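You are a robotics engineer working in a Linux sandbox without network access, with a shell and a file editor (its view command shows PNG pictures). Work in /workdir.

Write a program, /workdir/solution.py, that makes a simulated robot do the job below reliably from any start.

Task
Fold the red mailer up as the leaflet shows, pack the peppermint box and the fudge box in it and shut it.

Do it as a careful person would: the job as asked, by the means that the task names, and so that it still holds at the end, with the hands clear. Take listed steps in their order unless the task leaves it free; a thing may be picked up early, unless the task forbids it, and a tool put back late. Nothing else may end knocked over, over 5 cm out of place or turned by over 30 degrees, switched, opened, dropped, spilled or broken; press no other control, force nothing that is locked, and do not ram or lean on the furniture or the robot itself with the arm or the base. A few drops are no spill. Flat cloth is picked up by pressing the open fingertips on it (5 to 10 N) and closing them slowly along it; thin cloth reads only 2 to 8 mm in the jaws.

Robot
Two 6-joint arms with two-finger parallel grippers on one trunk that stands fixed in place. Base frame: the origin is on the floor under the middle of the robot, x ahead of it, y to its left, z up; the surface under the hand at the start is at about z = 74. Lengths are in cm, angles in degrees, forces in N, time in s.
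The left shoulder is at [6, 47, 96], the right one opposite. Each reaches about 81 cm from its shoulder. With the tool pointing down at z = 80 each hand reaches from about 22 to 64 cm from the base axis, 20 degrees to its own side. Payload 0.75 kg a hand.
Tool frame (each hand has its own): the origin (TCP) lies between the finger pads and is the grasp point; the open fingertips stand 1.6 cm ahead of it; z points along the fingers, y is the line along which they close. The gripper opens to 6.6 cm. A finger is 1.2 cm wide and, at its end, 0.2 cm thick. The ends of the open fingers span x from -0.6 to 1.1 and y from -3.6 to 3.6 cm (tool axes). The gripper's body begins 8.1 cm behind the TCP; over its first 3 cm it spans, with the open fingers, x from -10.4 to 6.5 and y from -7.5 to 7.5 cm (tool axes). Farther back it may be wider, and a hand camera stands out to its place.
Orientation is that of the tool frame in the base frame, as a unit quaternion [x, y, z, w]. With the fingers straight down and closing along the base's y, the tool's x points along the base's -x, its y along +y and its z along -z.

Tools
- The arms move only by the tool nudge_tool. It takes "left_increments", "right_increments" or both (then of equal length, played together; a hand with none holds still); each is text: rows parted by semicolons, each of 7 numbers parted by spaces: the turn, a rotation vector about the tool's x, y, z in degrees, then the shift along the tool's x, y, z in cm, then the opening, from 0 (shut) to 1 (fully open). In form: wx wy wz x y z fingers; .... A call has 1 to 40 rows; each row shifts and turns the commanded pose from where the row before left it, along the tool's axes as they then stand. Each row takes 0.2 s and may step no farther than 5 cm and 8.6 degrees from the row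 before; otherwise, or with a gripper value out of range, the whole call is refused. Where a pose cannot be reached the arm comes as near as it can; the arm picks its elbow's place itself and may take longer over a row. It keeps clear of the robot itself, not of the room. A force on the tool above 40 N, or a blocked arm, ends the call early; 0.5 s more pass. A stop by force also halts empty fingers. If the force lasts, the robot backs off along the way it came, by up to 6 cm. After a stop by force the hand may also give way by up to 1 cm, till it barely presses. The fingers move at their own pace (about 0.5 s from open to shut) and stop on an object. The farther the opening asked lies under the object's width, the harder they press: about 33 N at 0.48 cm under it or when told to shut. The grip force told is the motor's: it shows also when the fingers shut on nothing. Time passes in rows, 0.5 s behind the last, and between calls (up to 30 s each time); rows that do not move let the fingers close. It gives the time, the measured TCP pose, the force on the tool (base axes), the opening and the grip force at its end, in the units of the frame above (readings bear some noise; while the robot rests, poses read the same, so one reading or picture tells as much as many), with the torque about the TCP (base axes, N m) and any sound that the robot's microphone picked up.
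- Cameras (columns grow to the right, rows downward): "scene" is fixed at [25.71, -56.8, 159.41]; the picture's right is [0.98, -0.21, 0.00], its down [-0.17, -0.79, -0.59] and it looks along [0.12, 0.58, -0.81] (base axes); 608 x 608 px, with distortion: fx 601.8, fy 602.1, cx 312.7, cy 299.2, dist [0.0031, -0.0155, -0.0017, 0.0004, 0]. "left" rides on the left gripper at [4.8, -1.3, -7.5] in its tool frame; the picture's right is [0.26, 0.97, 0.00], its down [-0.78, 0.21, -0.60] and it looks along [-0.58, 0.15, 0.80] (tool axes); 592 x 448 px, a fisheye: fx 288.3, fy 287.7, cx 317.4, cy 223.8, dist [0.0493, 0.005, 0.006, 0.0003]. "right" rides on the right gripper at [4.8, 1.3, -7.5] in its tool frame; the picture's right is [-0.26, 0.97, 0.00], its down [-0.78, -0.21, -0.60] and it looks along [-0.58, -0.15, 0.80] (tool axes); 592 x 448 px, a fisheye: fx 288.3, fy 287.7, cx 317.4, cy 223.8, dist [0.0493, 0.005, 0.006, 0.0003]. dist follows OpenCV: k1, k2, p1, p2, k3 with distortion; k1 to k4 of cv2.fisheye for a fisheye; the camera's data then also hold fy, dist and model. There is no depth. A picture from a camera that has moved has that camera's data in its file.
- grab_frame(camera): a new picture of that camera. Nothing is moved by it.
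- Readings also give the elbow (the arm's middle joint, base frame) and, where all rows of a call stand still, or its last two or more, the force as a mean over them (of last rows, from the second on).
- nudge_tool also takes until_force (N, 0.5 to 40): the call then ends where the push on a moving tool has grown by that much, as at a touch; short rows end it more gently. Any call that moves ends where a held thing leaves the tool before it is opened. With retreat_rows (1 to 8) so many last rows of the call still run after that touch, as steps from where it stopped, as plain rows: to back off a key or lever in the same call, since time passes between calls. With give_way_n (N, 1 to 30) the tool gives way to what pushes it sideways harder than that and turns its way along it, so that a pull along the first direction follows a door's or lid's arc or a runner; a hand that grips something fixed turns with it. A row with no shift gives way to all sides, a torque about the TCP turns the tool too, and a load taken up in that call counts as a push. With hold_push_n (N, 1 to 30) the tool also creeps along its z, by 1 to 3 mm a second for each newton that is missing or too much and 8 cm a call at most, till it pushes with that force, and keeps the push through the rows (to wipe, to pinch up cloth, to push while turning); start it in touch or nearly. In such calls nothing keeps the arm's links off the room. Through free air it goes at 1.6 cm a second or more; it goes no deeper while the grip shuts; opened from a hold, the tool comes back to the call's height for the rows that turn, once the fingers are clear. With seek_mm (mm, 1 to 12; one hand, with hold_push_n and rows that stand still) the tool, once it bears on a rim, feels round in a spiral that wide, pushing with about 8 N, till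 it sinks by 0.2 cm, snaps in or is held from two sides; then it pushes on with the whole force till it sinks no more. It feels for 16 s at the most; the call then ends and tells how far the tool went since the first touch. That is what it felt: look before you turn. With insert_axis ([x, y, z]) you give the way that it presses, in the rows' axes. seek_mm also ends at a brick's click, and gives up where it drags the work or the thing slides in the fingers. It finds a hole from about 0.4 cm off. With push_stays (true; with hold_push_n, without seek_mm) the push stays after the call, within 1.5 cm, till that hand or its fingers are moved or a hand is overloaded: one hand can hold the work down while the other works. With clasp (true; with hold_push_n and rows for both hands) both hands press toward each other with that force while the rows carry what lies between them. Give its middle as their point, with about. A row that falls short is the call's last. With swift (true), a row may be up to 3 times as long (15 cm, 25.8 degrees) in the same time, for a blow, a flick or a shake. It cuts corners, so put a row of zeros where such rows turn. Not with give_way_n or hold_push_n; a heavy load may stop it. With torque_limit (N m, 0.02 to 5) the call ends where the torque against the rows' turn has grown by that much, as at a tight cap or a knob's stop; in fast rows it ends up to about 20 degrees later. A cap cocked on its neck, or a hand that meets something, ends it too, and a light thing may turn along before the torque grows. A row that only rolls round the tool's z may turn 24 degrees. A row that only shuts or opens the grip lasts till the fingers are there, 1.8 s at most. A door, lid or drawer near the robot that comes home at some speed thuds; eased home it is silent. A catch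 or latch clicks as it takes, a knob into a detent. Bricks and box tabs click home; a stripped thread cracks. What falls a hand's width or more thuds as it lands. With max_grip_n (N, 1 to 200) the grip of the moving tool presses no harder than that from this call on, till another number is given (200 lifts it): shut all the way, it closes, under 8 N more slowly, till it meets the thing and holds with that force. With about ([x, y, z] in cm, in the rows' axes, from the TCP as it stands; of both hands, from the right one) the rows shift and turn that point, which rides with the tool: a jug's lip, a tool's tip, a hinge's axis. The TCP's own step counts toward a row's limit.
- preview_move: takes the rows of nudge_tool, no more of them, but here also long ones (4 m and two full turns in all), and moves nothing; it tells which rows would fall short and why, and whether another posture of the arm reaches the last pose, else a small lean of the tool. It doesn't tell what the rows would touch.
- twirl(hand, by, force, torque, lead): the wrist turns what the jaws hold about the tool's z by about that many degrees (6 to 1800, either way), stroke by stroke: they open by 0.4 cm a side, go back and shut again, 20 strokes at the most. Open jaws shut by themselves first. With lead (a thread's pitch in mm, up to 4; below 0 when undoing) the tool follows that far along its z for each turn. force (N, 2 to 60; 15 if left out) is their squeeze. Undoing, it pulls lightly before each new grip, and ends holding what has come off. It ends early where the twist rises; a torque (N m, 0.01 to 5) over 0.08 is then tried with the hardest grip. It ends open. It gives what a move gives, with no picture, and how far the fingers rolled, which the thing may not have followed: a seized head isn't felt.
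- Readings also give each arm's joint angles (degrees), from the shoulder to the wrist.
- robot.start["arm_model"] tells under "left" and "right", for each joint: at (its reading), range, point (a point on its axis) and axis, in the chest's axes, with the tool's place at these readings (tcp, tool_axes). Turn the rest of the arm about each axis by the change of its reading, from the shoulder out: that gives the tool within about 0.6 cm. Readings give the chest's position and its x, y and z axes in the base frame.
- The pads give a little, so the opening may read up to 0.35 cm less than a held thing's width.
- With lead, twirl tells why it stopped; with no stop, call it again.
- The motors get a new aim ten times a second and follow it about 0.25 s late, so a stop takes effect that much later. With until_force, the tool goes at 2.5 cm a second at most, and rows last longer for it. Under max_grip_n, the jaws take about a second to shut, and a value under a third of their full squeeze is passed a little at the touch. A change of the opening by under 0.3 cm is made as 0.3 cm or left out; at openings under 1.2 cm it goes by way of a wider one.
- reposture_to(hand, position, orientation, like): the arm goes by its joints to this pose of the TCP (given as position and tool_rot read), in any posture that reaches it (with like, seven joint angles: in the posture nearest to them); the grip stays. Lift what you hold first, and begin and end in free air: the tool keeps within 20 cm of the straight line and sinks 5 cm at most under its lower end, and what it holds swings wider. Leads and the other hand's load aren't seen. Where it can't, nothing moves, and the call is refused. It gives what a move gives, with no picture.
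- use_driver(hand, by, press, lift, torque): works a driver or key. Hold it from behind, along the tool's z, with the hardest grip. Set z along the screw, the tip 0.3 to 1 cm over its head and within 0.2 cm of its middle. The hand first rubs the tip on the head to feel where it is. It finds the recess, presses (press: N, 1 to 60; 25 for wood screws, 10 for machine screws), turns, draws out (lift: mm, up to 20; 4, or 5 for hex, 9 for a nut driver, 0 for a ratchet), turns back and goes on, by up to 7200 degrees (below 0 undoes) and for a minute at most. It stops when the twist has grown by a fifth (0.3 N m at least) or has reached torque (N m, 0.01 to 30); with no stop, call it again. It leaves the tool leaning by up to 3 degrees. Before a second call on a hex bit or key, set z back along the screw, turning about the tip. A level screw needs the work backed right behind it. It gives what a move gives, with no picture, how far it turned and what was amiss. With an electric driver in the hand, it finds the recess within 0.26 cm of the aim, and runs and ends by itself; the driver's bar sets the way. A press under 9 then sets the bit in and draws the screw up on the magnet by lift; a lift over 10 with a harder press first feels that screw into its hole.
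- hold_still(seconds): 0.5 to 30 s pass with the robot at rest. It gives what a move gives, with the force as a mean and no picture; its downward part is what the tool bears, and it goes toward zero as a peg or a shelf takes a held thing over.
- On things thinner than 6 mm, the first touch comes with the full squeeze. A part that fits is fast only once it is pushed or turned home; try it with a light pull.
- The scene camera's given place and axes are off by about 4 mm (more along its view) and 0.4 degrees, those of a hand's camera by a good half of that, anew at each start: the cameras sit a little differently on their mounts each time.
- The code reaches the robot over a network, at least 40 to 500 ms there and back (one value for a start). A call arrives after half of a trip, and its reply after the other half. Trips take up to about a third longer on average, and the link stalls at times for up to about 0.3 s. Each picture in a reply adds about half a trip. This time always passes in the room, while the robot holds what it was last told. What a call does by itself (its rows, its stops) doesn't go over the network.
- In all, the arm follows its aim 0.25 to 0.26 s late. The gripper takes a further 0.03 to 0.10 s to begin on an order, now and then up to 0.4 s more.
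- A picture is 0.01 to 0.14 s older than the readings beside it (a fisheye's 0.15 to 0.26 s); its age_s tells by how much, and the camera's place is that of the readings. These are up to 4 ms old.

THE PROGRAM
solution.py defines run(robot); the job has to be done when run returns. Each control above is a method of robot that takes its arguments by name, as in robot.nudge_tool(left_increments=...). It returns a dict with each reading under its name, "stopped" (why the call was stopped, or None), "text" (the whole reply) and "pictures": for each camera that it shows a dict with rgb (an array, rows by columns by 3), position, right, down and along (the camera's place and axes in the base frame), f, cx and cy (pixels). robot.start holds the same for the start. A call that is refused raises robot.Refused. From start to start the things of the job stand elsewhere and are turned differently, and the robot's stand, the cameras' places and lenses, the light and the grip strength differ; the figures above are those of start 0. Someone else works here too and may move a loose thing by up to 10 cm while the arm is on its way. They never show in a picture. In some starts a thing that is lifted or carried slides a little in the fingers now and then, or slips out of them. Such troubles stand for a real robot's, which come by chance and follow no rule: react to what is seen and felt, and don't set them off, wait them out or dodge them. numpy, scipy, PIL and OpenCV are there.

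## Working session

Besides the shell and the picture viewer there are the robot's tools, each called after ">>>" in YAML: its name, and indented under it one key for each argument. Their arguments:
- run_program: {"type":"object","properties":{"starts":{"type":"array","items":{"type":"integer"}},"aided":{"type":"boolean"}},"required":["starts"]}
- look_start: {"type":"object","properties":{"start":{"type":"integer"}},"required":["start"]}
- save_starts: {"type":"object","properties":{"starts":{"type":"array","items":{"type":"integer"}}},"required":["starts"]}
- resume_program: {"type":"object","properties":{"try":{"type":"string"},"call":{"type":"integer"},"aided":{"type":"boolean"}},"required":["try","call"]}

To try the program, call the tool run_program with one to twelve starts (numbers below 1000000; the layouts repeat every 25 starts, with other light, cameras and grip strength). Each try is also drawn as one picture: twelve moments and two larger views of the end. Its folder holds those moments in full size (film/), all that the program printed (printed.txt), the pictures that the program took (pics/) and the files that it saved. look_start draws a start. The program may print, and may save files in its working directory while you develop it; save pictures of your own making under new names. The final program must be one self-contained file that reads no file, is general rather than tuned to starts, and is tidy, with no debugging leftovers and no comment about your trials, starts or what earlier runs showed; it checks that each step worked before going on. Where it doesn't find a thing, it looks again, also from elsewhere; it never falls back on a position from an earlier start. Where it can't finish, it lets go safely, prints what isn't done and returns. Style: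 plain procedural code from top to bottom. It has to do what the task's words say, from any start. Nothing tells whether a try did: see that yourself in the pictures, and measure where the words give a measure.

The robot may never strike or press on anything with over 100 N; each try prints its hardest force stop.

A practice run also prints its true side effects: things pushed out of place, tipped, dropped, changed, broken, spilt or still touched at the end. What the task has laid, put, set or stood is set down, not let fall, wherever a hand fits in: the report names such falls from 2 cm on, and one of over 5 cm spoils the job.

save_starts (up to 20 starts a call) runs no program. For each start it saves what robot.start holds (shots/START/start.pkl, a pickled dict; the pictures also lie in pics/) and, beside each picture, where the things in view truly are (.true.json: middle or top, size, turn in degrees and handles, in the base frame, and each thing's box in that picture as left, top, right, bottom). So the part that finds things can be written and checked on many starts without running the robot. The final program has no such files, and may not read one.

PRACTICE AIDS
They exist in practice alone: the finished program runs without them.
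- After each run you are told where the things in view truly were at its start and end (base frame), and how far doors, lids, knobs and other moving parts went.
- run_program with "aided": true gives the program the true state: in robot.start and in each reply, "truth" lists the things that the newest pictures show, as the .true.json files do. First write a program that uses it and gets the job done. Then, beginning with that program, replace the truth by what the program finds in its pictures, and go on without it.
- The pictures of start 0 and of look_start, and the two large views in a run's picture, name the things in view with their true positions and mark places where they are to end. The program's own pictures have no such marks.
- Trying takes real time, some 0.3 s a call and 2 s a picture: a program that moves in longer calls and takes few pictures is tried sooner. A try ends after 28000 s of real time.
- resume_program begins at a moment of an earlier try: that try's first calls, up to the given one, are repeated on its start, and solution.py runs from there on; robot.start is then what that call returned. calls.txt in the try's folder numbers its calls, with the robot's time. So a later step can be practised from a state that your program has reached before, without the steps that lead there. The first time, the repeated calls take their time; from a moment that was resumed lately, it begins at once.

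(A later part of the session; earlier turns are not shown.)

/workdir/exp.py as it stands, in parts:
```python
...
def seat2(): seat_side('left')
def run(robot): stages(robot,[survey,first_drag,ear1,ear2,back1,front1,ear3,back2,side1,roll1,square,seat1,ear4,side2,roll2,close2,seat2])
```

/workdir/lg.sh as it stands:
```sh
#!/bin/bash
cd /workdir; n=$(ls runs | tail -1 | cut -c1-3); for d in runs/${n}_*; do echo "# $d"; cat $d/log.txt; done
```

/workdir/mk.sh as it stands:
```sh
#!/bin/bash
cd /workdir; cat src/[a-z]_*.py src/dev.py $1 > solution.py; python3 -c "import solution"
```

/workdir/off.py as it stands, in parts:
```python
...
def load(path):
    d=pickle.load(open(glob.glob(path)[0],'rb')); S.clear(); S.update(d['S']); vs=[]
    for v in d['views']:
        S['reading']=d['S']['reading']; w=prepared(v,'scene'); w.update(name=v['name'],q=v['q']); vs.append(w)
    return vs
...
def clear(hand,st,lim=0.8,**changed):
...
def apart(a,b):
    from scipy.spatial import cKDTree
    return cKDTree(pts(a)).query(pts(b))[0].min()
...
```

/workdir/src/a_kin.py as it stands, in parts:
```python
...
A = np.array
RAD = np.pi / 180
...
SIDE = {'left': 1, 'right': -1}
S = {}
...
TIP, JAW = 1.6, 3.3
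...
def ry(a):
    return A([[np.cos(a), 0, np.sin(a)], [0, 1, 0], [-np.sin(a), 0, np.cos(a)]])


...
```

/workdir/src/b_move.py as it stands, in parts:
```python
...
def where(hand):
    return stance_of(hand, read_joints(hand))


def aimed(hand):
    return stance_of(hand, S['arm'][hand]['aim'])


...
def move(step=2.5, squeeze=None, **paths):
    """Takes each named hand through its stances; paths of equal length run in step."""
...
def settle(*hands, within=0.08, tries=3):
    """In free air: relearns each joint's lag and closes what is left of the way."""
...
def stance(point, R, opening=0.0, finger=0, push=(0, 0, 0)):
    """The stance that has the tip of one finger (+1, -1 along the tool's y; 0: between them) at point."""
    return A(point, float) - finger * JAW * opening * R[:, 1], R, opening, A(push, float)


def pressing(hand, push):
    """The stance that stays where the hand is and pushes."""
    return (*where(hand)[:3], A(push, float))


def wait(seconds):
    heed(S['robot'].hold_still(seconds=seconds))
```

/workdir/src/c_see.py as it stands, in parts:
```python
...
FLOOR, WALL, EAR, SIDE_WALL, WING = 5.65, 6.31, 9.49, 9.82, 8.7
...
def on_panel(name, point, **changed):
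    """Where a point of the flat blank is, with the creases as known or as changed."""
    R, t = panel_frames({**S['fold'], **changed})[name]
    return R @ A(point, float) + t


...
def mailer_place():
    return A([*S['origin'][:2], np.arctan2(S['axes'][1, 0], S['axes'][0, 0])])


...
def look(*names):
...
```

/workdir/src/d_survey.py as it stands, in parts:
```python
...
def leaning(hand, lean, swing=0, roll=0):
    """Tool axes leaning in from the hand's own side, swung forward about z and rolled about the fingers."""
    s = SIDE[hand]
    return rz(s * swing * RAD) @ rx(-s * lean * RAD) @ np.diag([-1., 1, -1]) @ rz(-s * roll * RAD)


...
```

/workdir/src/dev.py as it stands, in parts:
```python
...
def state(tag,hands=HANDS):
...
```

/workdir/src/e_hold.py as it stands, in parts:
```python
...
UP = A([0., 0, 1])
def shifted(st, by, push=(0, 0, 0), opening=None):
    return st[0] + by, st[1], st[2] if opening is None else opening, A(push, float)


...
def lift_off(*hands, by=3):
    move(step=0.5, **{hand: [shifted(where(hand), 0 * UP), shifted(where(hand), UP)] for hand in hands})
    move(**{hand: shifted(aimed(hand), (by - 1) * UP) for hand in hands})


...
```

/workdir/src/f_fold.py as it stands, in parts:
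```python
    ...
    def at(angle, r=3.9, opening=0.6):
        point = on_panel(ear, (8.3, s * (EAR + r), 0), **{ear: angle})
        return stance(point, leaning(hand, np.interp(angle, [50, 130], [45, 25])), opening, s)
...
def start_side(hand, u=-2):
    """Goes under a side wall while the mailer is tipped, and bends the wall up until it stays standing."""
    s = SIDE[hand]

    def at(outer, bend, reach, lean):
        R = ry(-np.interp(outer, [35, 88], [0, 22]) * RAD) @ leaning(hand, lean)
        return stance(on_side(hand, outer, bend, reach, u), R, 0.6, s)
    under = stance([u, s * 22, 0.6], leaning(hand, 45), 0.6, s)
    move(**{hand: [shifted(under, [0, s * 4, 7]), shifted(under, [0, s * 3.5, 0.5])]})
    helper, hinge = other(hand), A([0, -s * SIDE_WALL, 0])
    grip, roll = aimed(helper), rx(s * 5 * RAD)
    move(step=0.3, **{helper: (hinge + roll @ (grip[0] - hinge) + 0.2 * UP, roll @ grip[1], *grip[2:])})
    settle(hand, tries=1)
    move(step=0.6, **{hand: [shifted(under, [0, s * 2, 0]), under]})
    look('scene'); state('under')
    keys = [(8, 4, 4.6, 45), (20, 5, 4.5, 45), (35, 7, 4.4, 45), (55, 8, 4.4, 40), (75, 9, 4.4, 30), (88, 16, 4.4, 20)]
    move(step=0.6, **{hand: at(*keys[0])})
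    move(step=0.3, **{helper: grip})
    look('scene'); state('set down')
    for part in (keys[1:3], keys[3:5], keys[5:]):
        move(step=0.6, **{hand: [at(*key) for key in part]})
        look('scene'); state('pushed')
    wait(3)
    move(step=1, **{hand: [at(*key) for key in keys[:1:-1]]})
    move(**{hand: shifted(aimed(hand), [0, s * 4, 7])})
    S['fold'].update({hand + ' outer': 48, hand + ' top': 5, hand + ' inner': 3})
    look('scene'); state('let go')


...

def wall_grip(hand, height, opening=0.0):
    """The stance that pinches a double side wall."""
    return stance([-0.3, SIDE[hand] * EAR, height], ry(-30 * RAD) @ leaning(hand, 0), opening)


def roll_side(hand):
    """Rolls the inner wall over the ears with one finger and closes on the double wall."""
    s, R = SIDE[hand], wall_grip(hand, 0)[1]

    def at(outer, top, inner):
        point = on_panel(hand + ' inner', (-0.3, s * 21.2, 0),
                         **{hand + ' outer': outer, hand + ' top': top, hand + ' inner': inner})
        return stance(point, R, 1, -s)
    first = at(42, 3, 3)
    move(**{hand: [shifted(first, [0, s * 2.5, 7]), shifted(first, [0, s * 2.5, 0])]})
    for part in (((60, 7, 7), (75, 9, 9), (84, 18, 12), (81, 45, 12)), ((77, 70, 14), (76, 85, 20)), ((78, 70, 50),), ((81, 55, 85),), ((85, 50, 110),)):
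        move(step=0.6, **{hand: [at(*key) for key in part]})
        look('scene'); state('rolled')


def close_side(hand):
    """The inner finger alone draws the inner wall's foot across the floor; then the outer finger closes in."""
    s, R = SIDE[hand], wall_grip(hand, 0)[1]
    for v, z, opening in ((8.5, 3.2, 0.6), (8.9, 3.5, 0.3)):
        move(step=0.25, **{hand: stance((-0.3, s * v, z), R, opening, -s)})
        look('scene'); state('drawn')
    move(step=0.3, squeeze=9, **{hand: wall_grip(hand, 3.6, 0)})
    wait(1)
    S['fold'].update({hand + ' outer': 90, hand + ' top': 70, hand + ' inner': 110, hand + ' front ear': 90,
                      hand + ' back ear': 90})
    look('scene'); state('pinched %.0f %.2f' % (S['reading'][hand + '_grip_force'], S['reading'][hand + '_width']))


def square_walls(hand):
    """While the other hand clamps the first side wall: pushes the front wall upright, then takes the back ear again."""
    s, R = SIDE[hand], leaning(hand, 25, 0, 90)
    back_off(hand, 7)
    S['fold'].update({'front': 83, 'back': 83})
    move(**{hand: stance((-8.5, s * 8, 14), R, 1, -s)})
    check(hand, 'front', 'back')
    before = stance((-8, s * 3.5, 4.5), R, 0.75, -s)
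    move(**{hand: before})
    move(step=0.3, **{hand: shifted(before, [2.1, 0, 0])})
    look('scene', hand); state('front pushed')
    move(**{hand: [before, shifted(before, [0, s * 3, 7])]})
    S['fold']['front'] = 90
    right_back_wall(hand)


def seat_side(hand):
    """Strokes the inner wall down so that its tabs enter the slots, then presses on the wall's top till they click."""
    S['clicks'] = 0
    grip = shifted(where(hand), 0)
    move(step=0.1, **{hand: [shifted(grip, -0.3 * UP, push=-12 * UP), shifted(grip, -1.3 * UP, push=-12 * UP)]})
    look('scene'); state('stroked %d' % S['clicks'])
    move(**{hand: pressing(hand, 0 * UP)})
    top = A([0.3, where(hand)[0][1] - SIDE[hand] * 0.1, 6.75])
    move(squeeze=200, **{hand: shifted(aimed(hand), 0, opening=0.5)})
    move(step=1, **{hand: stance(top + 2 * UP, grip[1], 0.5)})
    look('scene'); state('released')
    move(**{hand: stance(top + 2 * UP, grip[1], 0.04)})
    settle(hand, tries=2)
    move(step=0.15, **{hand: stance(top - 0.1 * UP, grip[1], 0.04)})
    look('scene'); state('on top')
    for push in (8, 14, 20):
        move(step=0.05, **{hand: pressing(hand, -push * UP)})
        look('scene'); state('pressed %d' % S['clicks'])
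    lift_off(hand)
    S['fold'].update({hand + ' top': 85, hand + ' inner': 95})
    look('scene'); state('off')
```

```bash
cd /workdir; ./lg.sh | sed 's/rbe=90 rfe=90 ri=96 ro=90 rt=84//' | cut -c1-170
```

```text
# runs/054_start7
from 052_start7/ck_680.3.pkl 0.04
rolled M(-0.0,0.1,0.1,y-1,t0) lbe=100 lfe=101 li=12 lo=91 lt=41  |l 0.0,9.7,10.2 e0.3,0.1,0.2 f15 |r -0.3,-9.5,2.9 e0.1,0.1,-0.1 f3 w0.83 
rolled M(-0.0,0.1,0.1,y-1,t0) lbe=96 lfe=98 li=31 lo=90 lt=99  |l -0.1,9.4,4.2 e0.2,-0.3,0.5 f10 |r -0.3,-9.5,2.9 e0.1,0.1,-0.1 f3 w0.83 
== roll2 done, call 349, t=701 M(-0.0,0.1,0.1,y-1,t0) lbe=96 lfe=98 li=32 lo=90 lt=99  |l -0.1,9.5,4.1 e0.2,-0.3,0.5 f7 |r -0.3,-9.4,2.9 e0.1,0.1,-0.1 f4 w0.83 
drawn M(-0.0,0.1,0.1,y-1,t0) lbe=94 lfe=95 li=50 lo=90 lt=99  |l -0.2,10.3,3.4 e0.1,-0.3,0.4 f9 |r -0.3,-9.4,2.9 e0.1,0.1,-0.1 f2 w0.83 
drawn M(-0.2,0.2,0.2,y-1,t0) lbe=93 lfe=93 li=60 lo=90 lt=98  |l -0.3,10.8,3.2 e-0.0,-0.4,0.0 f19 |r -0.4,-9.3,2.9 e-0.0,0.2,-0.1 f2 w0.83 
drawn M(-0.3,0.4,0.3,y-1,t1) lbe=90 lfe=90 li=63 lo=89 lt=98  |l -0.5,10.9,3.6 e-0.2,-0.7,0.0 f21 |r -0.5,-9.1,3.0 e-0.1,0.4,-0.0 f3 w0.83 
drawn M(-0.2,0.5,0.4,y-1,t1) F=91 lbe=90 lfe=90 li=64 lo=89 lt=97 rbe=90 rfe=90 ri=96 ro=90 rt=85 |l -0.3,9.7,3.9 e-0.0,-0.4,0.3 f12 |r -0.5,-9.1,2.9 e-0.1,0.4,-0.1 f0 w0
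pinched 7 2.08 M(0.0,0.2,0.3,y-2,t1) F=91 lbe=90 lfe=90 li=64 lo=89 lt=97  |l -0.1,9.5,3.7 e0.2,-0.0,0.1 f10 w2.08 |r -0.3,-9.3,2.9 e0.1,0.2,-0.1 f3 w0.83 
== close2 done, call 366, t=722 M(0.0,0.2,0.3,y-2,t1) F=91 lbe=90 lfe=90 li=64 lo=89 lt=97  |l -0.1,9.4,3.7 e0.2,-0.1,0.1 f9 w2.08 |r -0.3,-9.3,2.9 e0.1,0.2,-0.1 f3 w0.83
stroked 0 M(0.1,0.1,0.1,y-2,t0) F=91 lbe=90 lfe=90 li=65 lo=89 lt=97  |l 0.1,9.3,3.1 e0.2,-0.1,0.7 f27 w2.18 |r -0.3,-9.4,2.9 e0.1,0.1,-0.1 f2 w0.83 
released M(0.1,0.1,0.1,y-2,t0) F=91 lbe=89 lfe=89 li=38 lo=63  |l 0.3,9.2,8.7 e0.0,-0.0,-0.1 f9 |r -0.3,-9.4,2.9 e0.1,0.1,-0.1 f3 w0.83 
on top M(0.2,0.1,0.1,y-2,t0) F=91 lbe=92 lfe=92 li=47 lo=50  |l 0.5,9.2,7.3 e0.2,-0.1,0.7 f12 w0.29 |r -0.3,-9.4,2.9 e0.1,0.1,-0.1 f2 w0.83 
pressed 0 M(0.2,0.1,0.1,y-2,t0) F=91 lbe=95 lfe=94 li=48 lo=50  |l 0.5,9.1,7.3 e0.0,-0.0,-0.0 f12 w0.31 |r -0.3,-9.4,2.9 e0.1,0.1,-0.1 f3 w0.83 
pressed 0 M(0.2,0.1,0.1,y-2,t0) F=91 lbe=95 lfe=94 li=51 lo=50  |l 0.5,9.2,7.2 e-0.0,0.0,-0.0 f20 w0.34 |r -0.3,-9.4,2.9 e0.1,0.1,-0.1 f2 w0.83 
pressed 0 M(0.1,0.1,0.1,y-2,t0) F=91 lbe=95 lfe=94 li=53 lo=50  |l 0.5,9.2,7.2 e-0.0,0.0,-0.0 f20 w0.34 |r -0.3,-9.4,2.9 e0.1,0.1,-0.1 f2 w0.83 
off M(0.1,0.1,0.1,y-2,t0) lbe=95 lfe=95 li=38 lo=51 lt=58  |l 0.4,9.2,10.2 e-0.1,-0.0,-0.0 f9 w0.31 |r -0.3,-9.4,2.9 e0.1,0.1,-0.1 f2 w0.83 
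== seat2 done, call 394, t=756 M(0.1,0.1,0.1,y-2,t0) lbe=95 lfe=95 li=37 lo=51 lt=58  |l 0.5,9.2,10.3 e-0.0,-0.1,0.1 f8 w0.31 |r -0.3,-9.4,2.9 e0.1,0.1,-0.1 f3 w0.83 
```

```bash
cd /workdir
python3 - <<'E'
p='src/f_fold.py'; s=open(p).read()
old=s[s.index("    for part in (((60, 7, 7)"):s.index("        move(step=0.6, **{hand: [at(*key) for key in part]})\n        look('scene'); state('rolled')")]
new='''    for part in (((60, 7, 7), (75, 9, 9), (84, 18, 12), (81, 45, 12)), ((77, 70, 14), (76, 85, 20)), ((78, 70, 50),), ((81, 55, 85),), ((85, 50, 110),)):
'''
s=s.replace(old,new)
s=s.replace("((7.6, 3.0, 0.9), (8.5, 3.2, 0.8), (9.3, 3.6, 0.7), (9.1, 3.6, 0.3))","((8.5, 3.2, 0.6), (8.9, 3.5, 0.3))")
open(p,'w').write(s)
E
./mk.sh exp.py
```

```text
(no output)
```

>>> resume_program:
  try: "052_start7"
  call: 341
  aided: true

```text
start 7: the program ran to its end; ended at 755 s after 56 calls; force stops 0; side effects: post box right side is still touched; post box right inner is still touched; picture: runs/055_start7/film.png
truly, at the start (base frame, cm): red mailer middle [35.3, -4.2, 74.1], turned -81.0 degrees; peppermint box middle [45.3, 26.8, 74.8], turned -57.0 degrees; red mailer inside top [35.7, -4.2, 74.3], turned -81.0 degrees; fudge box middle [53.4, -30.3, 74.9], turned 10.0 degrees; red mailer right wall top middle [38.0, -20.5, 74.1], turned to 0.0 degrees (shut 90.0, open 0.0); red mailer right inner wall middle [38.6, -23.9, 74.1], turned to 0.0 degrees (shut 90.0, open 0.0); red mailer right outer wall middle [37.4, -17.1, 74.1], turned to -0.0 degrees (shut 90.0, open 0.0); red mailer right front ear middle [28.7, -17.5, 74.1], turned to -0.0 degrees (shut 90.0, open 0.0); red mailer right back ear middle [45.8, -14.7, 74.1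], turned to 0.0 degrees (shut 90.0, open 0.0); red mailer left front ear middle [24.8, 6.2, 74.1], turned to -0.0 degrees (shut 90.0, open 0.0); red mailer left wall top middle [32.6, 12.0, 74.1], turned to 0.0 degrees (shut 90.0, open 0.0); red mailer left outer wall middle [33.2, 8.6, 74.1], turned to -0.0 degrees (shut 90.0, open 0.0); red mailer left inner wall middle [32.0, 15.4, 74.1], turned to 0.0 degrees (shut 90.0, open 0.0); red mailer front wall middle [26.6, -5.7, 74.1], turned to 0.0 degrees (shut 90.0, open 0.0); red mailer left back ear middle [41.9, 9.0, 74.1], turned to 0.0 degrees (shut 90.0, open 0.0); red mailer back wall middle [44.0, -2.8, 74.1], turned to -0.0 degrees (shut 90.0, open 0.0)
truly, at the end (base frame, cm): red mailer middle [38.2, -1.9, 74.1], turned -100.0 degrees; peppermint box middle [45.3, 26.8, 74.8], turned -57.0 degrees; red mailer inside top [38.6, -2.0, 74.3], turned -100.0 degrees; fudge box middle [53.4, -30.3, 74.9], turned 10.0 degrees; red mailer right inner wall middle [36.6, -11.0, 77.4], turned to 96.3 degrees (shut 90.0, open 0.0); red mailer right outer wall middle [36.4, -11.6, 77.3], turned to 89.8 degrees (shut 90.0, open 0.0); red mailer right wall top middle [36.5, -11.3, 80.5], turned to 84.2 degrees (shut 90.0, open 0.0); red mailer right front ear middle [33.4, -10.8, 77.1], turned to 89.5 degrees (shut 90.0, open 0.0); red mailer right back ear middle [39.6, -11.8, 77.2], turned to 89.5 degrees (shut 90.0, open 0.0); red mailer left inner wall middle [40.0, 8.8, 81.4], turned to 37.1 degrees (shut 90.0, open 0.0); red mailer left lid wing middle [45.8, 7.9, 86.0], turned to 0.3 degrees (shut 90.0, open 0.0); red mailer left wall top middle [40.5, 11.5, 79.4], turned to 58.3 degrees (shut 90.0, open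 0.0); red mailer left front ear middle [36.6, 7.5, 77.1], turned to 101.3 degrees (shut 90.0, open 0.0); red mailer left back ear middle [42.9, 6.3, 77.2], turned to 101.9 degrees (shut 90.0, open 0.0); red mailer left outer wall middle [40.2, 9.7, 76.6], turned to 52.0 degrees (shut 90.0, open 0.0); red mailer right lid wing middle [42.0, -13.8, 86.0], turned to 0.1 degrees (shut 90.0, open 0.0)
truly, parts that move: red mailer right wall top turns from 90 (shut) to 0 (open) degrees: 0 at the start, 0 to 84.4 on the way, 84.2 at the end; red mailer right inner wall turns from 90 (shut) to 0 (open) degrees: 0 at the start, 0 to 96.3 on the way, 96.3 at the end; red mailer right outer wall turns from 90 (shut) to 0 (open) degrees: -0 at the start, -0 to 90.1 on the way, 89.8 at the end; red mailer right front ear turns from 90 (shut) to 0 (open) degrees: -0 at the start, -0 to 89.6 on the way, 89.5 at the end; red mailer right back ear turns from 90 (shut) to 0 (open) degrees: 0 at the start, 0 to 89.6 on the way, 89.5 at the end; red mailer left front ear turns from 90 (shut) to 0 (open) degrees: -0 at the start, -0 to 114.2 on the way, 101.3 at the end; red mailer left wall top turns from 90 (shut) to 0 (open) degrees: 0 at the start, 0 to 99.1 on the way, 58.3 at the end; red mailer left outer wall turns from 90 (shut) to 0 (open) degrees: -0 at the start, -0 to 90.7 on the way, 52 at the end
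```

```bash
cd /workdir; ./lg.sh | sed 's/rbe=90 rfe=90 ri=96 ro=90 rt=8[45]//' | cut -c1-130
```

```text
# runs/055_start7
from 052_start7/ck_680.3.pkl 0.04
rolled M(-0.0,0.1,0.1,y-1,t0) lbe=100 lfe=101 li=13 lo=91 lt=32  |l -0.1,10.6,10.3 e0.2,0.1,0.3 f15 w6.34 |r -0.3,-9.5,2.9 e0.1,0.
rolled M(-0.0,0.1,0.1,y-1,t0) lbe=100 lfe=101 li=11 lo=90 lt=84  |l -0.0,9.4,6.9 e0.3,-0.2,0.4 f13 w6.37 |r -0.3,-9.5,2.9 e0.1,0.1
rolled M(-0.0,0.1,0.1,y-1,t0) lbe=100 lfe=101 li=10 lo=91 lt=98  |l -0.1,9.4,5.9 e0.2,-0.3,0.5 f8 w6.37 |r -0.3,-9.4,2.9 e0.1,0.1,
rolled M(-0.0,0.1,0.1,y-1,t0) lbe=97 lfe=98 li=29 lo=91 lt=99  |l -0.1,9.8,4.7 e0.2,-0.5,0.6 f9 |r -0.3,-9.4,2.9 e0.1,0.1,-0.1 f3 
rolled M(-0.0,0.1,0.1,y-1,t0) lbe=94 lfe=95 li=52 lo=90 lt=99  |l -0.1,10.7,3.5 e0.2,-0.5,0.5 f10 |r -0.3,-9.4,2.9 e0.1,0.1,-0.1 f
== roll2 done, call 358, t=708 M(-0.0,0.1,0.1,y-1,t0) lbe=94 lfe=95 li=53 lo=90 lt=99  |l -0.1,10.8,3.5 e0.2,-0.4,0.5 f8 |r -0.3,-
drawn M(-0.2,0.2,0.1,y-1,t0) lbe=91 lfe=91 li=59 lo=89 lt=98  |l -0.2,10.1,3.5 e0.1,-0.4,0.3 f14 |r -0.4,-9.4,2.9 e0.0,0.1,-0.1 f2
drawn M(-0.2,0.3,0.2,y-1,t0) F=91 lbe=90 lfe=90 li=64 lo=89 lt=98  |l -0.2,9.6,3.6 e0.1,-0.3,0.1 f15 |r -0.4,-9.2,2.9 e-0.0,0.3,-0
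pinched 6 2.08 M(-0.1,0.2,0.3,y-2,t1) F=91 lbe=90 lfe=90 li=64 lo=89 lt=98  |l -0.1,9.5,3.7 e0.2,-0.0,0.1 f14 w2.08 |r -0.4,-9.3,2
== close2 done, call 369, t=720 M(-0.1,0.2,0.3,y-2,t1) F=91 lbe=90 lfe=90 li=64 lo=89 lt=97  |l -0.1,9.5,3.7 e0.2,-0.0,0.1 f13 w2.
stroked 0 M(-0.1,0.2,0.1,y-2,t0) F=91 lbe=90 lfe=90 li=64 lo=89 lt=97  |l 0.2,9.4,3.1 e0.3,-0.1,0.6 f27 w2.18 |r -0.3,-9.4,2.9 e0.
released M(0.1,0.1,0.1,y-2,t0) F=91 lbe=89 lfe=89 li=38 lo=63  |l 0.5,9.1,8.7 e0.2,-0.1,-0.0 f9 |r -0.3,-9.4,2.9 e0.1,0.1,-0.1 f2 
on top M(0.2,0.1,0.1,y-2,t0) F=91 lbe=93 lfe=93 li=48 lo=51  |l 0.3,9.0,7.3 e-0.0,-0.2,0.6 f13 w0.29 |r -0.3,-9.4,2.9 e0.1,0.1,-0.
pressed 0 M(0.2,0.1,0.1,y-2,t0) F=90 lbe=102 lfe=102 li=52 lo=52  |l 0.3,8.9,7.2 e-0.0,-0.1,-0.1 f14 w0.31 |r -0.3,-9.4,2.9 e0.1,0
pressed 0 M(0.2,0.1,0.1,y-2,t0) F=90 lbe=107 lfe=108 li=55 lo=53  |l 0.3,8.8,7.2 e0.0,-0.1,-0.0 f22 w0.29 |r -0.3,-9.4,2.9 e0.1,0.
pressed 0 M(0.2,0.1,0.1,y-2,t0) F=90 lbe=112 lfe=114 li=58 lo=54  |l 0.3,8.8,7.1 e0.0,-0.1,-0.0 f27 w0.31 |r -0.3,-9.4,2.9 e0.1,0.
off M(0.2,0.1,0.1,y-2,t0) lbe=102 lfe=101 li=37 lo=52 lt=58  |l 0.3,8.7,10.1 e0.0,-0.1,-0.1 f10 w0.31 |r -0.3,-9.4,2.9 e0.1,0.1,-0
== seat2 done, call 397, t=755 M(0.2,0.1,0.1,y-2,t0) lbe=102 lfe=101 li=37 lo=52 lt=58  |l 0.4,8.7,10.2 e0.1,-0.1,0.0 f9 w0.31 |r 
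```

```bash
cd /workdir; python3 - <<'E'
p='src/f_fold.py'; s=open(p).read()
old=s[s.index("    def at(outer, top, inner):"):s.index("def square_walls(hand):")]
new='''    def at(outer, top, inner):
        point = on_panel(hand + ' inner', (-0.3, s * 22, 0),
                         **{hand + ' outer': outer, hand + ' top': top, hand + ' inner': inner})
        return stance(point, R, 1, -s)
    first = at(42, 3, 3)
    move(**{hand: [shifted(first, [0, s * 2.5, 7]), shifted(first, [0, s * 2.5, 0])]})
    for part in (((60, 7, 7), (75, 9, 9), (88, 15, 12), (89, 45, 12), (88, 70, 12), (88, 95, 12)), ((88, 95, 30), (88, 95, 48)), ((88, 95, 62),)):
        move(step=0.6, **{hand: [at(*key) for key in part]})
        look('scene'); state('rolled')


def close_side(hand):
    """The inner finger alone draws the inner wall's foot across the floor; then the outer finger closes in."""
    s, R = SIDE[hand], wall_grip(hand, 0)[1]
    for v, z, opening in ((7.8, 1.3, 0.9), (8.5, 1.4, 0.8), (9.2, 1.6, 0.7), (9.7, 1.7, 0.6), (9.2, 1.7, 0.3)):
        move(step=0.25, **{hand: stance((-0.3, s * v, z), R, opening, -s)})
        look('scene'); state('drawn')
    move(step=0.3, squeeze=20, **{hand: wall_grip(hand, 1.7, 0)})
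    wait(1)
    S['fold'].update({hand + ' outer': 90, hand + ' top': 70, hand + ' inner': 110, hand + ' front ear': 90,
                      hand + ' back ear': 90})
    look('scene'); state('pinched %.0f %.2f' % (S['reading'][hand + '_grip_force'], S['reading'][hand + '_width']))


'''
s=s.replace(old,new)
open(p,'w').write(s)
E
sed -i 's/roll2,close2,seat2\]/roll2,close2]/' exp.py
./mk.sh exp.py
cat > t.py <<'E'
from off import *
load('runs/052_start7/v_check_63*.pkl')
print(mailer_place()/[1,1,RAD],S['fold'])
S['fold'].update({'left outer':90,'left top':97,'left inner':64,'left front ear':90,'left back ear':90})
R=wall_grip('left',0)[1]
for v,z,o in ((7.2,1.3,1),(7.8,1.3,.9),(9.2,1.6,.7)): print(clear('left',stance((-.3,v,z),R,o,-1)))
E
python3 t.py
```

```text
[38.03 -1.98 -8.46] {'floor': 0, 'front': np.float64(92.09874011482886), 'back': np.float64(91.3371117528268), 'lid': 0, 'flap': 0, 'left front ear': np.float64(100.0), 'left back ear': np.float64(95.0), 'left wing': 0, 'left outer': 0, 'left top': 0, 'left inner': 0, 'right front ear': 90, 'right back ear': 90, 'right wing': 0, 'right outer': 90, 'right top': 85, 'right inner': 95}
floor 0.8(f-1 d0.0); F -0.1(f-1 d7.0); li -0.0(f-1 d0.2); q[59, 38, 100, -48, 31, 89]
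floor 0.8(f-1 d0.0); F -0.1(f-1 d7.0); li -0.1(f-1 d2.5); q[58, 37, 100, -48, 31, 90]
F -0.1(f-1 d6.8); lfe 0.1(f-1 d6.5); lbe 0.2(f-1 d0.0); lo 0.5(f-1 d7.0); lt -0.1(f-1 d6.5); li -0.1(f-1 d6.5); q[58, 36, 102, -49, 30, 90]
```

```bash
cd /workdir; cat > t.py <<'E'
from off import *
load('runs/052_start7/v_check_63*.pkl')
S['fold'].update({'left outer':90,'left top':97,'left inner':64,'left front ear':90,'left back ear':90,'front':90,'back':90})
for u,lean,roll in ((.8,30,0),(1,28,0),(-.5,10,180),(-.5,10,-180),(0,14,180)):
  R=ry(-lean*RAD)@leaning('left',0,0,roll); f=-1 if roll==0 else 1
  for v,z,o in ((7.2,1.3,1),(3.8,7,1),(11,11,1)): 
      st=stance((u,v,z),R,o,f); print(u,lean,roll,clear('left',st,1.2),'%.1f'%apart(st,wall_grip('right',3)))
E
python3 t.py
```

```text
0.8 30 0 floor 0.8(f-1 d0.0); F 0.1(f-1 d7.5); L 0.7(big d10.0); lw 0.7(big d10.0); li -0.0(f-1 d0.2); table 1.1(f+1 d0.0); q[57, 39, 98, -46, 31, 87] 5.0
0.8 30 0 T 0.7(big d10.0); lo 0.5(f+1 d0.0); lt 0.6(f+1 d0.0); li 1.2(f+1 d0.0); q[60, 35, 90, -37, 41, 77] 1.6
0.8 30 0 q[54, 23, 104, -36, 37, 71] 9.6
1 28 0 floor 0.8(f-1 d0.0); F 0.5(f-1 d7.8); L 0.0(big d10.0); lw 0.0(big d10.0); li -0.0(f-1 d0.2); table 1.1(f+1 d0.0); q[57, 39, 96, -41, 32, 81] 5.0
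1 28 0 T 0.0(big d10.0); lo 0.5(f+1 d0.0); lt 0.6(f+1 d0.0); li 1.2(f+1 d0.0); q[59, 36, 88, -33, 42, 73] 1.6
1 28 0 q[53, 23, 102, -32, 39, 67] 9.6
-0.5 10 180 floor 0.9(f+1 d0.0); L 1.2(cam d9.0); lw 1.2(cam d9.0); li 0.0(f+1 d0.0); q[52, 41, 87, -10, 46, -130] 5.0
-0.5 10 180 L 1.2(cam d9.0); lw 1.2(cam d9.0); lo 0.6(f-1 d0.0); lt 0.7(f-1 d0.0); q[55, 39, 77, -9, 57, -129] 1.9
-0.5 10 180 q[49, 27, 91, -8, 55, -136] 10.1
-0.5 10 -180 floor 0.9(f+1 d0.0); L 1.2(cam d9.0); lw 1.2(cam d9.0); li 0.0(f+1 d0.0); q[52, 41, 87, -10, 46, -130] 5.0
-0.5 10 -180 L 1.2(cam d9.0); lw 1.2(cam d9.0); lo 0.6(f-1 d0.0); lt 0.7(f-1 d0.0); q[55, 39, 77, -9, 57, -129] 1.9
-0.5 10 -180 q[49, 27, 91, -8, 55, -136] 10.1
0 14 180 floor 0.9(f+1 d0.0); li 0.0(f+1 d0.0); table 1.2(f+1 d0.0); q[53, 40, 89, -15, 42, -125] 5.0
0 14 180 lo 0.6(f-1 d0.0); lt 0.7(f-1 d0.0); q[56, 38, 80, -13, 53, -126] 1.7
0 14 180 q[50, 26, 93, -12, 51, -132] 10.0
```

```bash
cd /workdir; python3 - <<'E'
p='src/f_fold.py'; s=open(p).read()
old=s[s.index("def wall_grip("):s.index("def square_walls(hand):")]
new='''def wall_grip(hand, height, opening=0.0):
    """The stance that pinches a double side wall, the large camera turned away from the lid."""
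    return stance([0, SIDE[hand] * EAR, height], ry(-14 * RAD) @ leaning(hand, 0, 0, 180), opening)


def roll_side(hand):
    """Rolls the inner wall over the ears with one finger."""
    s, R = SIDE[hand], wall_grip(hand, 0)[1]

    def at(outer, top, inner, reach=4.8):
        point = on_panel(hand + ' inner', (0, s * (16.8 + reach), 0),
                         **{hand + ' outer': outer, hand + ' top': top, hand + ' inner': inner})
        return stance(point, R, 1, s)
    first = at(42, 3, 3)
    move(**{hand: [shifted(first, [0, s * 2.5, 7]), shifted(first, [0, s * 2.5, 0])]})
    for part in (((60, 7, 7), (75, 9, 9), (88, 15, 12), (89, 45, 12), (88, 70, 12), (88, 95, 12)), ((88, 95, 30, 5.1), (88, 95, 48, 5.4)), ((88, 95, 62, 5.5),)):
        move(step=0.6, **{hand: [at(*key) for key in part]})
        look('scene'); state('rolled')


def close_side(hand):
    """The inner finger alone draws the inner wall's foot across the floor; then the outer finger closes in."""
    s, R = SIDE[hand], wall_grip(hand, 0)[1]
    for v, z, opening in ((7.8, 1.2, 0.9), (8.5, 1.3, 0.8), (9.2, 1.5, 0.7), (9.7, 1.6, 0.6), (9.2, 1.6, 0.3)):
        move(step=0.25, **{hand: stance((0, s * v, z), R, opening, s)})
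        look('scene'); state('drawn')
    move(step=0.3, squeeze=20, **{hand: wall_grip(hand, 1.6, 0)})
    wait(1)
    S['fold'].update({hand + ' outer': 90, hand + ' top': 70, hand + ' inner': 110, hand + ' front ear': 90,
                      hand + ' back ear': 90})
    look('scene'); state('pinched %.0f %.2f' % (S['reading'][hand + '_grip_force'], S['reading'][hand + '_width']))


'''
s=s.replace(old,new)
open(p,'w').write(s)
E
./mk.sh exp.py
```

```text
(no output)
```

>>> resume_program:
  try: "052_start7"
  call: 341
  aided: true

```text
start 7: the program ran to its end; ended at 726 s after 31 calls; force stops 0; side effects: post box right side is still touched; post box right inner is still touched; post box left side is still touched; post box left inner is still touched; picture: runs/056_start7/film.png
truly, at the start (base frame, cm): red mailer middle [35.3, -4.2, 74.1], turned -81.0 degrees; peppermint box middle [45.3, 26.8, 74.8], turned -57.0 degrees; red mailer inside top [35.7, -4.2, 74.3], turned -81.0 degrees; fudge box middle [53.4, -30.3, 74.9], turned 10.0 degrees; red mailer right wall top middle [38.0, -20.5, 74.1], turned to 0.0 degrees (shut 90.0, open 0.0); red mailer right inner wall middle [38.6, -23.9, 74.1], turned to 0.0 degrees (shut 90.0, open 0.0); red mailer right outer wall middle [37.4, -17.1, 74.1], turned to -0.0 degrees (shut 90.0, open 0.0); red mailer right front ear middle [28.7, -17.5, 74.1], turned to -0.0 degrees (shut 90.0, open 0.0); red mailer right back ear middle [45.8, -14.7, 74.1], turned to 0.0 degrees (shut 90.0, open 0.0); red mailer left front ear middle [24.8, 6.2, 74.1], turned to -0.0 degrees (shut 90.0, open 0.0); red mailer left wall top middle [32.6, 12.0, 74.1], turned to 0.0 degrees (shut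 90.0, open 0.0); red mailer left outer wall middle [33.2, 8.6, 74.1], turned to -0.0 degrees (shut 90.0, open 0.0); red mailer left inner wall middle [32.0, 15.4, 74.1], turned to 0.0 degrees (shut 90.0, open 0.0); red mailer front wall middle [26.6, -5.7, 74.1], turned to 0.0 degrees (shut 90.0, open 0.0); red mailer left back ear middle [41.9, 9.0, 74.1], turned to 0.0 degrees (shut 90.0, open 0.0); red mailer back wall middle [44.0, -2.8, 74.1], turned to -0.0 degrees (shut 90.0, open 0.0)
truly, at the end (base frame, cm): red mailer middle [38.1, -2.0, 74.1], turned -100.0 degrees; peppermint box middle [45.3, 26.8, 74.8], turned -57.0 degrees; red mailer inside top [38.5, -2.0, 74.3], turned -100.0 degrees; fudge box middle [53.4, -30.3, 74.9], turned 10.0 degrees; red mailer left outer wall middle [39.8, 7.7, 77.3], turned to 90.3 degrees (shut 90.0, open 0.0); red mailer left inner wall middle [39.7, 7.1, 77.6], turned to 109.8 degrees (shut 90.0, open 0.0); red mailer right inner wall middle [36.6, -11.0, 77.4], turned to 96.7 degrees (shut 90.0, open 0.0); red mailer right outer wall middle [36.5, -11.7, 77.3], turned to 90.1 degrees (shut 90.0, open 0.0); red mailer right wall top middle [36.5, -11.3, 80.5], turned to 83.7 degrees (shut 90.0, open 0.0); red mailer right front ear middle [33.5, -10.8, 77.1], turned to 89.7 degrees (shut 90.0, open 0.0); red mailer left front ear middle [36.7, 7.9, 77.1], turned to 89.8 degrees (shut 90.0, open 0.0); red mailer left back ear middle [42.9, 6.8, 77.2], turned to 89.8 degrees (shut 90.0, open 0.0); red mailer left wall top middle [39.8, 7.3, 80.6], turned to 70.2 degrees (shut 90.0, open 0.0); red mailer right back ear middle [39.6, -11.9, 77.2], turned to 89.7 degrees (shut 90.0, open 0.0); red mailer right lid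 wing middle [42.0, -13.8, 86.0], turned to 0.1 degrees (shut 90.0, open 0.0); red mailer front wall middle [32.6, -1.0, 77.3], turned to 90.6 degrees (shut 90.0, open 0.0)
truly, parts that move: red mailer right wall top turns from 90 (shut) to 0 (open) degrees: 0 at the start, 0 to 84.5 on the way, 83.7 at the end; red mailer right inner wall turns from 90 (shut) to 0 (open) degrees: 0 at the start, 0 to 96.7 on the way, 96.7 at the end; red mailer right outer wall turns from 90 (shut) to 0 (open) degrees: -0 at the start, -0 to 90.1 on the way, 90.1 at the end; red mailer right front ear turns from 90 (shut) to 0 (open) degrees: -0 at the start, -0 to 89.7 on the way, 89.7 at the end; red mailer right back ear turns from 90 (shut) to 0 (open) degrees: 0 at the start, 0 to 89.7 on the way, 89.7 at the end; red mailer left front ear turns from 90 (shut) to 0 (open) degrees: -0 at the start, -0 to 101.2 on the way, 89.8 at the end; red mailer left wall top turns from 90 (shut) to 0 (open) degrees: 0 at the start, 0 to 98.9 on the way, 70.2 at the end; red mailer left outer wall turns from 90 (shut) to 0 (open) degrees: -0 at the start, -0 to 90.6 on the way, 90.3 at the end
```

```bash
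cd /workdir; ./lg.sh | sed 's/rbe=90 rfe=90 ri=96 ro=90 rt=8[45]//' | cut -c1-130
```

```text
# runs/056_start7
from 052_start7/ck_680.3.pkl 0.04
rolled M(0.1,0.1,0.1,y-2,t0) F=91 lbe=100 lfe=101 li=11 lo=91 lt=93  |l 0.3,8.0,5.4 e0.3,-0.0,0.1 f7 |r -0.3,-9.5,2.9 e0.1,0.1,-0.
rolled M(0.1,0.1,0.1,y-2,t0) F=91 lbe=96 lfe=97 li=37 lo=90 lt=99  |l 0.2,8.9,2.6 e0.2,-0.3,0.3 f9 |r -0.3,-9.5,2.9 e0.1,0.1,-0.1 
rolled M(-0.0,0.1,0.1,y-2,t0) F=91 lbe=94 lfe=95 li=52 lo=90 lt=99  |l 0.1,10.0,1.7 e0.1,-0.2,0.2 f17 |r -0.3,-9.4,2.9 e0.1,0.1,-0
== roll2 done, call 352, t=704 M(-0.0,0.1,0.1,y-2,t0) F=91 lbe=94 lfe=95 li=52 lo=90 lt=99  |l 0.1,10.0,1.7 e0.1,-0.2,0.2 f15 |r -
drawn M(-0.0,0.1,0.1,y-1,t0) F=91 lbe=93 lfe=94 li=61 lo=90 lt=99  |l 0.0,10.4,1.3 e0.0,-0.3,0.1 f19 |r -0.3,-9.4,2.9 e0.1,0.1,-0.
drawn M(-0.2,0.3,0.2,y-1,t0) F=91 lbe=90 lfe=90 li=63 lo=89 lt=98  |l -0.1,10.5,1.3 e-0.1,-0.6,0.0 f20 |r -0.5,-9.3,2.9 e-0.0,0.3,
drawn M(-0.4,0.5,0.3,y-1,t1) F=91 lbe=90 lfe=90 li=64 lo=89 lt=97  |l -0.4,10.6,1.5 e-0.4,-1.0,0.0 f23 |r -0.6,-9.0,2.9 e-0.2,0.5,
drawn M(-0.4,0.7,0.4,y-1,t1) F=91 lbe=90 lfe=90 li=69 lo=89 lt=94  |l -0.4,10.4,1.6 e-0.4,-1.2,0.0 f18 |r -0.7,-8.8,3.0 e-0.2,0.7,
drawn M(-0.1,0.4,0.3,y-1,t0) F=91 lbe=90 lfe=90 li=103 lo=90  |l -0.1,9.8,1.7 e-0.1,-0.4,0.1 f16 |r -0.5,-9.1,3.0 e-0.1,0.4,-0.0 f
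pinched 19 0.86 M(0.1,-0.0,0.1,y-2,t0) F=91 lbe=90 lfe=90 li=110 lo=90 rbe=90 rfe=90 ri=97 ro=90 rt=84 |l 0.3,9.9,1.6 e0.3,0.4,0.0
== close2 done, call 372, t=726 M(0.1,-0.0,0.1,y-2,t0) F=91 lbe=90 lfe=90 li=110 lo=90 rbe=90 rfe=90 ri=97 ro=90 rt=84 |l 0.3,9.8,
```

```bash
cd /workdir
python3 - <<'E'
p='src/f_fold.py'; s=open(p).read()
old=s[s.index("    for v, z, opening in ((7.8, 1.2, 0.9)"):s.index("    wait(1)\n    S['fold'].update({hand + ' outer': 90, hand + ' top': 70")]
new='''    for opening in (0.6, 0.4, 0.3, 0.2, 0):
        move(step=0.25, squeeze=200, **{hand: stance((0, s * min(7.4 + JAW * opening + 1.6 * (opening < 0.5) * (1 - 2 * opening), EAR), 1.2), R, opening)})
        look('scene'); state('drawn %.0f' % S['reading'][hand + '_grip_force'])
'''
s=s.replace(old,new)
open(p,'w').write(s)
E
sed -i 's/roll2,close2\]/roll2,close2,seat2]/' exp.py
python3 - <<'E'
p='/workdir/src/f_fold.py'; s=open(p).read()
old=s[s.index("def seat_side(hand):"):]
new='''def seat_side(hand):
    """Strokes the inner wall down so that its tabs enter the slots, then presses on the wall's top till they click."""
    S['clicks'] = 0
    grip = shifted(where(hand), 0)
    for push in (8, 16, 22):
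        move(step=0.05, **{hand: pressing(hand, -push * UP)})
        look('scene'); state('pushed %d' % S['clicks'])
    move(**{hand: pressing(hand, 0 * UP)})
    top = A([0.3, where(hand)[0][1] - SIDE[hand] * 0.1, 6.75])
    move(squeeze=200, **{hand: shifted(aimed(hand), 0, opening=0.5)})
    move(step=1, **{hand: stance(top + 2 * UP, grip[1], 0.5)})
    look('scene'); state('released')
    move(**{hand: stance(top + 2 * UP, grip[1], 0.04)})
    settle(hand, tries=2)
    move(step=0.15, **{hand: stance(top - 0.1 * UP, grip[1], 0.04)})
    look('scene'); state('on top')
    for push in (10, 20):
        move(step=0.05, **{hand: pressing(hand, -push * UP)})
        look('scene'); state('pressed %d' % S['clicks'])
    lift_off(hand)
    S['fold'].update({hand + ' top': 85, hand + ' inner': 95})
    look('scene'); state('off')
'''
s=s.replace(old,new)
open(p,'w').write(s)
E
./mk.sh exp.py
```

```text
(no output)
```

>>> resume_program:
  try: "056_start7"
  call: 352
  aided: true

```text
start 7: the program ran to its end; ended at 761 s after 50 calls; force stops 0; side effects: post box right side is still touched; post box right inner is still touched; picture: runs/057_start7/film.png
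truly, at the start (base frame, cm): red mailer middle [35.3, -4.2, 74.1], turned -81.0 degrees; peppermint box middle [45.3, 26.8, 74.8], turned -57.0 degrees; red mailer inside top [35.7, -4.2, 74.3], turned -81.0 degrees; fudge box middle [53.4, -30.3, 74.9], turned 10.0 degrees; red mailer right wall top middle [38.0, -20.5, 74.1], turned to 0.0 degrees (shut 90.0, open 0.0); red mailer right inner wall middle [38.6, -23.9, 74.1], turned to 0.0 degrees (shut 90.0, open 0.0); red mailer right outer wall middle [37.4, -17.1, 74.1], turned to -0.0 degrees (shut 90.0, open 0.0); red mailer right front ear middle [28.7, -17.5, 74.1], turned to -0.0 degrees (shut 90.0, open 0.0); red mailer right back ear middle [45.8, -14.7, 74.1], turned to 0.0 degrees (shut 90.0, open 0.0); red mailer left front ear middle [24.8, 6.2, 74.1], turned to -0.0 degrees (shut 90.0, open 0.0); red mailer left wall top middle [32.6, 12.0, 74.1], turned to 0.0 degrees (shut 90.0, open 0.0); red mailer left outer wall middle [33.2, 8.6, 74.1], turned to -0.0 degrees (shut 90.0, open 0.0); red mailer left inner wall middle [32.0, 15.4, 74.1], turned to 0.0 degrees (shut 90.0, open 0.0); red mailer front wall middle [26.6, -5.7, 74.1], turned to 0.0 degrees (shut 90.0, open 0.0); red mailer left back ear middle [41.9, 9.0, 74.1], turned to 0.0 degrees (shut 90.0, open 0.0); red mailer back wall middle [44.0, -2.8, 74.1], turned to -0.0 degrees (shut 90.0, open 0.0)
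truly, at the end (base frame, cm): red mailer middle [38.4, -2.3, 74.1], turned -101.0 degrees; peppermint box middle [45.3, 26.8, 74.8], turned -57.0 degrees; red mailer inside top [38.8, -2.3, 74.3], turned -101.0 degrees; fudge box middle [53.4, -30.3, 74.9], turned 10.0 degrees; red mailer right inner wall middle [36.7, -11.3, 77.4], turned to 96.4 degrees (shut 90.0, open 0.0); red mailer right outer wall middle [36.6, -11.9, 77.3], turned to 90.0 degrees (shut 90.0, open 0.0); red mailer right wall top middle [36.6, -11.6, 80.5], turned to 84.0 degrees (shut 90.0, open 0.0); red mailer right front ear middle [33.6, -11.0, 77.1], turned to 89.6 degrees (shut 90.0, open 0.0); red mailer right back ear middle [39.7, -12.2, 77.2], turned to 89.6 degrees (shut 90.0, open 0.0); red mailer left wall top middle [40.1, 7.1, 80.4], turned to 92.9 degrees (shut 90.0, open 0.0); red mailer left lid wing middle [46.1, 7.5, 86.0], turned to 0.3 degrees (shut 90.0, open 0.0); red mailer left inner wall middle [40.1, 6.7, 77.3], turned to 86.5 degrees (shut 90.0, open 0.0); red mailer left outer wall middle [40.2, 7.4, 77.3], turned to 89.6 degrees (shut 90.0, open 0.0); red mailer left front ear middle [37.1, 7.6, 77.1], turned to 90.0 degrees (shut 90.0, open 0.0); red mailer left back ear middle [43.2, 6.5, 77.2], turned to 90.0 degrees (shut 90.0, open 0.0); red mailer right lid wing middle [42.1, -14.2, 86.0], turned to 0.1 degrees (shut 90.0, open 0.0)
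truly, parts that move: red mailer right wall top turns from 90 (shut) to 0 (open) degrees: 0 at the start, 0 to 84.3 on the way, 84 at the end; red mailer right inner wall turns from 90 (shut) to 0 (open) degrees: 0 at the start, 0 to 96.4 on the way, 96.4 at the end; red mailer right outer wall turns from 90 (shut) to 0 (open) degrees: -0 at the start, -0 to 90.3 on the way, 90 at the end; red mailer right front ear turns from 90 (shut) to 0 (open) degrees: -0 at the start, -0 to 89.8 on the way, 89.6 at the end; red mailer right back ear turns from 90 (shut) to 0 (open) degrees: 0 at the start, 0 to 89.8 on the way, 89.6 at the end; red mailer left front ear turns from 90 (shut) to 0 (open) degrees: -0 at the start, -0 to 101.2 on the way, 90 at the end; red mailer left wall top turns from 90 (shut) to 0 (open) degrees: 0 at the start, 0 to 98.9 on the way, 92.9 at the end; red mailer left outer wall turns from 90 (shut) to 0 (open) degrees: -0 at the start, -0 to 90.6 on the way, 89.6 at the end
```

```bash
cd /workdir; ./lg.sh | sed 's/rbe=90 rfe=90 ri=9[67] ro=90 rt=8[45]//' | cut -c1-130
```

```text
# runs/057_start7
from 056_start7/ck_704.5.pkl 0.03
drawn 1 M(-0.0,0.1,0.1,y-2,t0) F=91 lbe=93 lfe=94 li=58 lo=90 lt=98  |l 0.1,9.2,1.4 e0.1,-0.2,0.2 f15 |r -0.3,-9.4,2.9 e0.1,0.1,-0
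drawn 1 M(0.1,0.1,0.1,y-2,t0) B=90 F=91 lbe=90 lfe=90 li=74 lo=89  |l 0.2,9.0,1.3 e0.2,0.0,0.1 f9 |r -0.3,-9.4,2.9 e0.1,0.1,-0.1 f
drawn 13 M(0.1,-0.0,0.1,y-2,t0) B=90 F=91 lbe=90 lfe=90 li=86 lo=90  |l 0.3,9.2,1.4 e0.3,0.1,0.2 f10 |r -0.3,-9.5,2.9 e0.1,0.0,-0.
ODD 362 {'stopped in row 1 (left hand)': 'the held thing left the tool; the commanded pose is now the measured one'}
stop stopped in row 1 (left hand): the held thing left the tool; the commanded pose is now the measured one ['stopped in row 1 (le
drawn 0 M(0.3,-0.2,0.2,y-2,t0) B=90 F=91 lbe=90 lfe=90 li=109 lo=90  |l 0.5,9.5,1.4 e0.0,0.0,0.0 f5 |r -0.2,-9.7,2.9 e-0.0,-0.0,-0
drawn 16 M(0.3,-0.3,0.2,y-2,t0) F=91 lbe=90 lfe=90 li=109 lo=90  |l 0.6,9.5,1.3 e0.6,0.5,0.1 f10 w0.86 |r -0.1,-9.8,2.9 e0.0,-0.1,
pinched 16 0.86 M(0.3,-0.3,0.2,y-2,t0) F=91 lbe=90 lfe=90 li=109 lo=90  |l 0.6,9.5,1.3 e0.6,0.5,0.1 f7 w0.86 |r -0.1,-9.8,2.9 e0.0
== close2 done, call 371, t=724 M(0.3,-0.3,0.1,y-2,t0) F=91 lbe=90 lfe=90 li=109 lo=90  |l 0.6,9.5,1.3 e0.6,0.5,0.1 f8 w0.86 |r -0
pushed 0 M(0.3,-0.4,0.2,y-2,t0) F=91 lbe=90 lfe=90 li=107 lo=90  |l 0.6,9.5,1.3 e0.0,0.0,-0.0 f14 w0.86 |r -0.1,-9.8,2.9 e0.1,-0.2
pushed 0 M(0.3,-0.3,0.2,y-2,t0) F=91 lbe=90 lfe=90 li=104 lo=90  |l 0.6,9.5,1.3 e-0.0,0.0,-0.0 f18 w0.86 |r -0.1,-9.8,2.9 e0.1,-0.
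HEARD 379 click, click
pushed 2 M(0.3,-0.3,0.2,y-2,t0) F=91 lbe=90 lfe=90 li=100 lo=90  |l 0.6,9.5,1.2 e-0.0,0.0,-0.1 f23 w0.86 |r -0.1,-9.8,2.9 e0.1,-0.
released M(0.4,-0.3,0.2,y-3,t0) lbe=90 lfe=90 li=99 lo=90 lt=80  |l 0.6,9.4,8.6 e0.3,0.1,-0.2 f7 |r -0.1,-9.8,2.9 e0.1,-0.1,0.0 f2
on top M(0.4,-0.3,0.2,y-3,t0) lbe=90 lfe=90 li=99 lo=90 lt=80  |l 0.5,9.2,6.9 e0.2,-0.2,0.2 f5 w0.34 |r -0.1,-9.7,2.9 e0.1,-0.1,0.
pressed 2 M(0.4,-0.3,0.2,y-3,t0) lbe=90 lfe=90 li=98 lo=90 lt=81  |l 0.5,9.1,6.8 e0.0,-0.1,-0.1 f14 w0.34 |r -0.1,-9.7,2.9 e0.1,-0
pressed 2 M(0.4,-0.3,0.2,y-3,t0) lbe=90 lfe=90 li=86 lo=90 lt=94  |l 0.5,9.1,6.6 e0.0,-0.1,-0.1 f27 w0.34 |r -0.1,-9.7,2.9 e0.1,-0
off M(0.4,-0.3,0.1,y-3,t0) lbe=90 lfe=90 li=86 lo=90 lt=93  |l 0.4,9.1,9.6 e-0.2,0.0,-0.0 f9 w0.34 |r -0.1,-9.7,2.9 e0.1,-0.1,0.0 
== seat2 done, call 402, t=761 M(0.4,-0.3,0.1,y-3,t0) lbe=90 lfe=90 li=86 lo=90 lt=93  |l 0.4,9.1,9.7 e-0.1,-0.0,0.1 f8 w0.34 |r -
```

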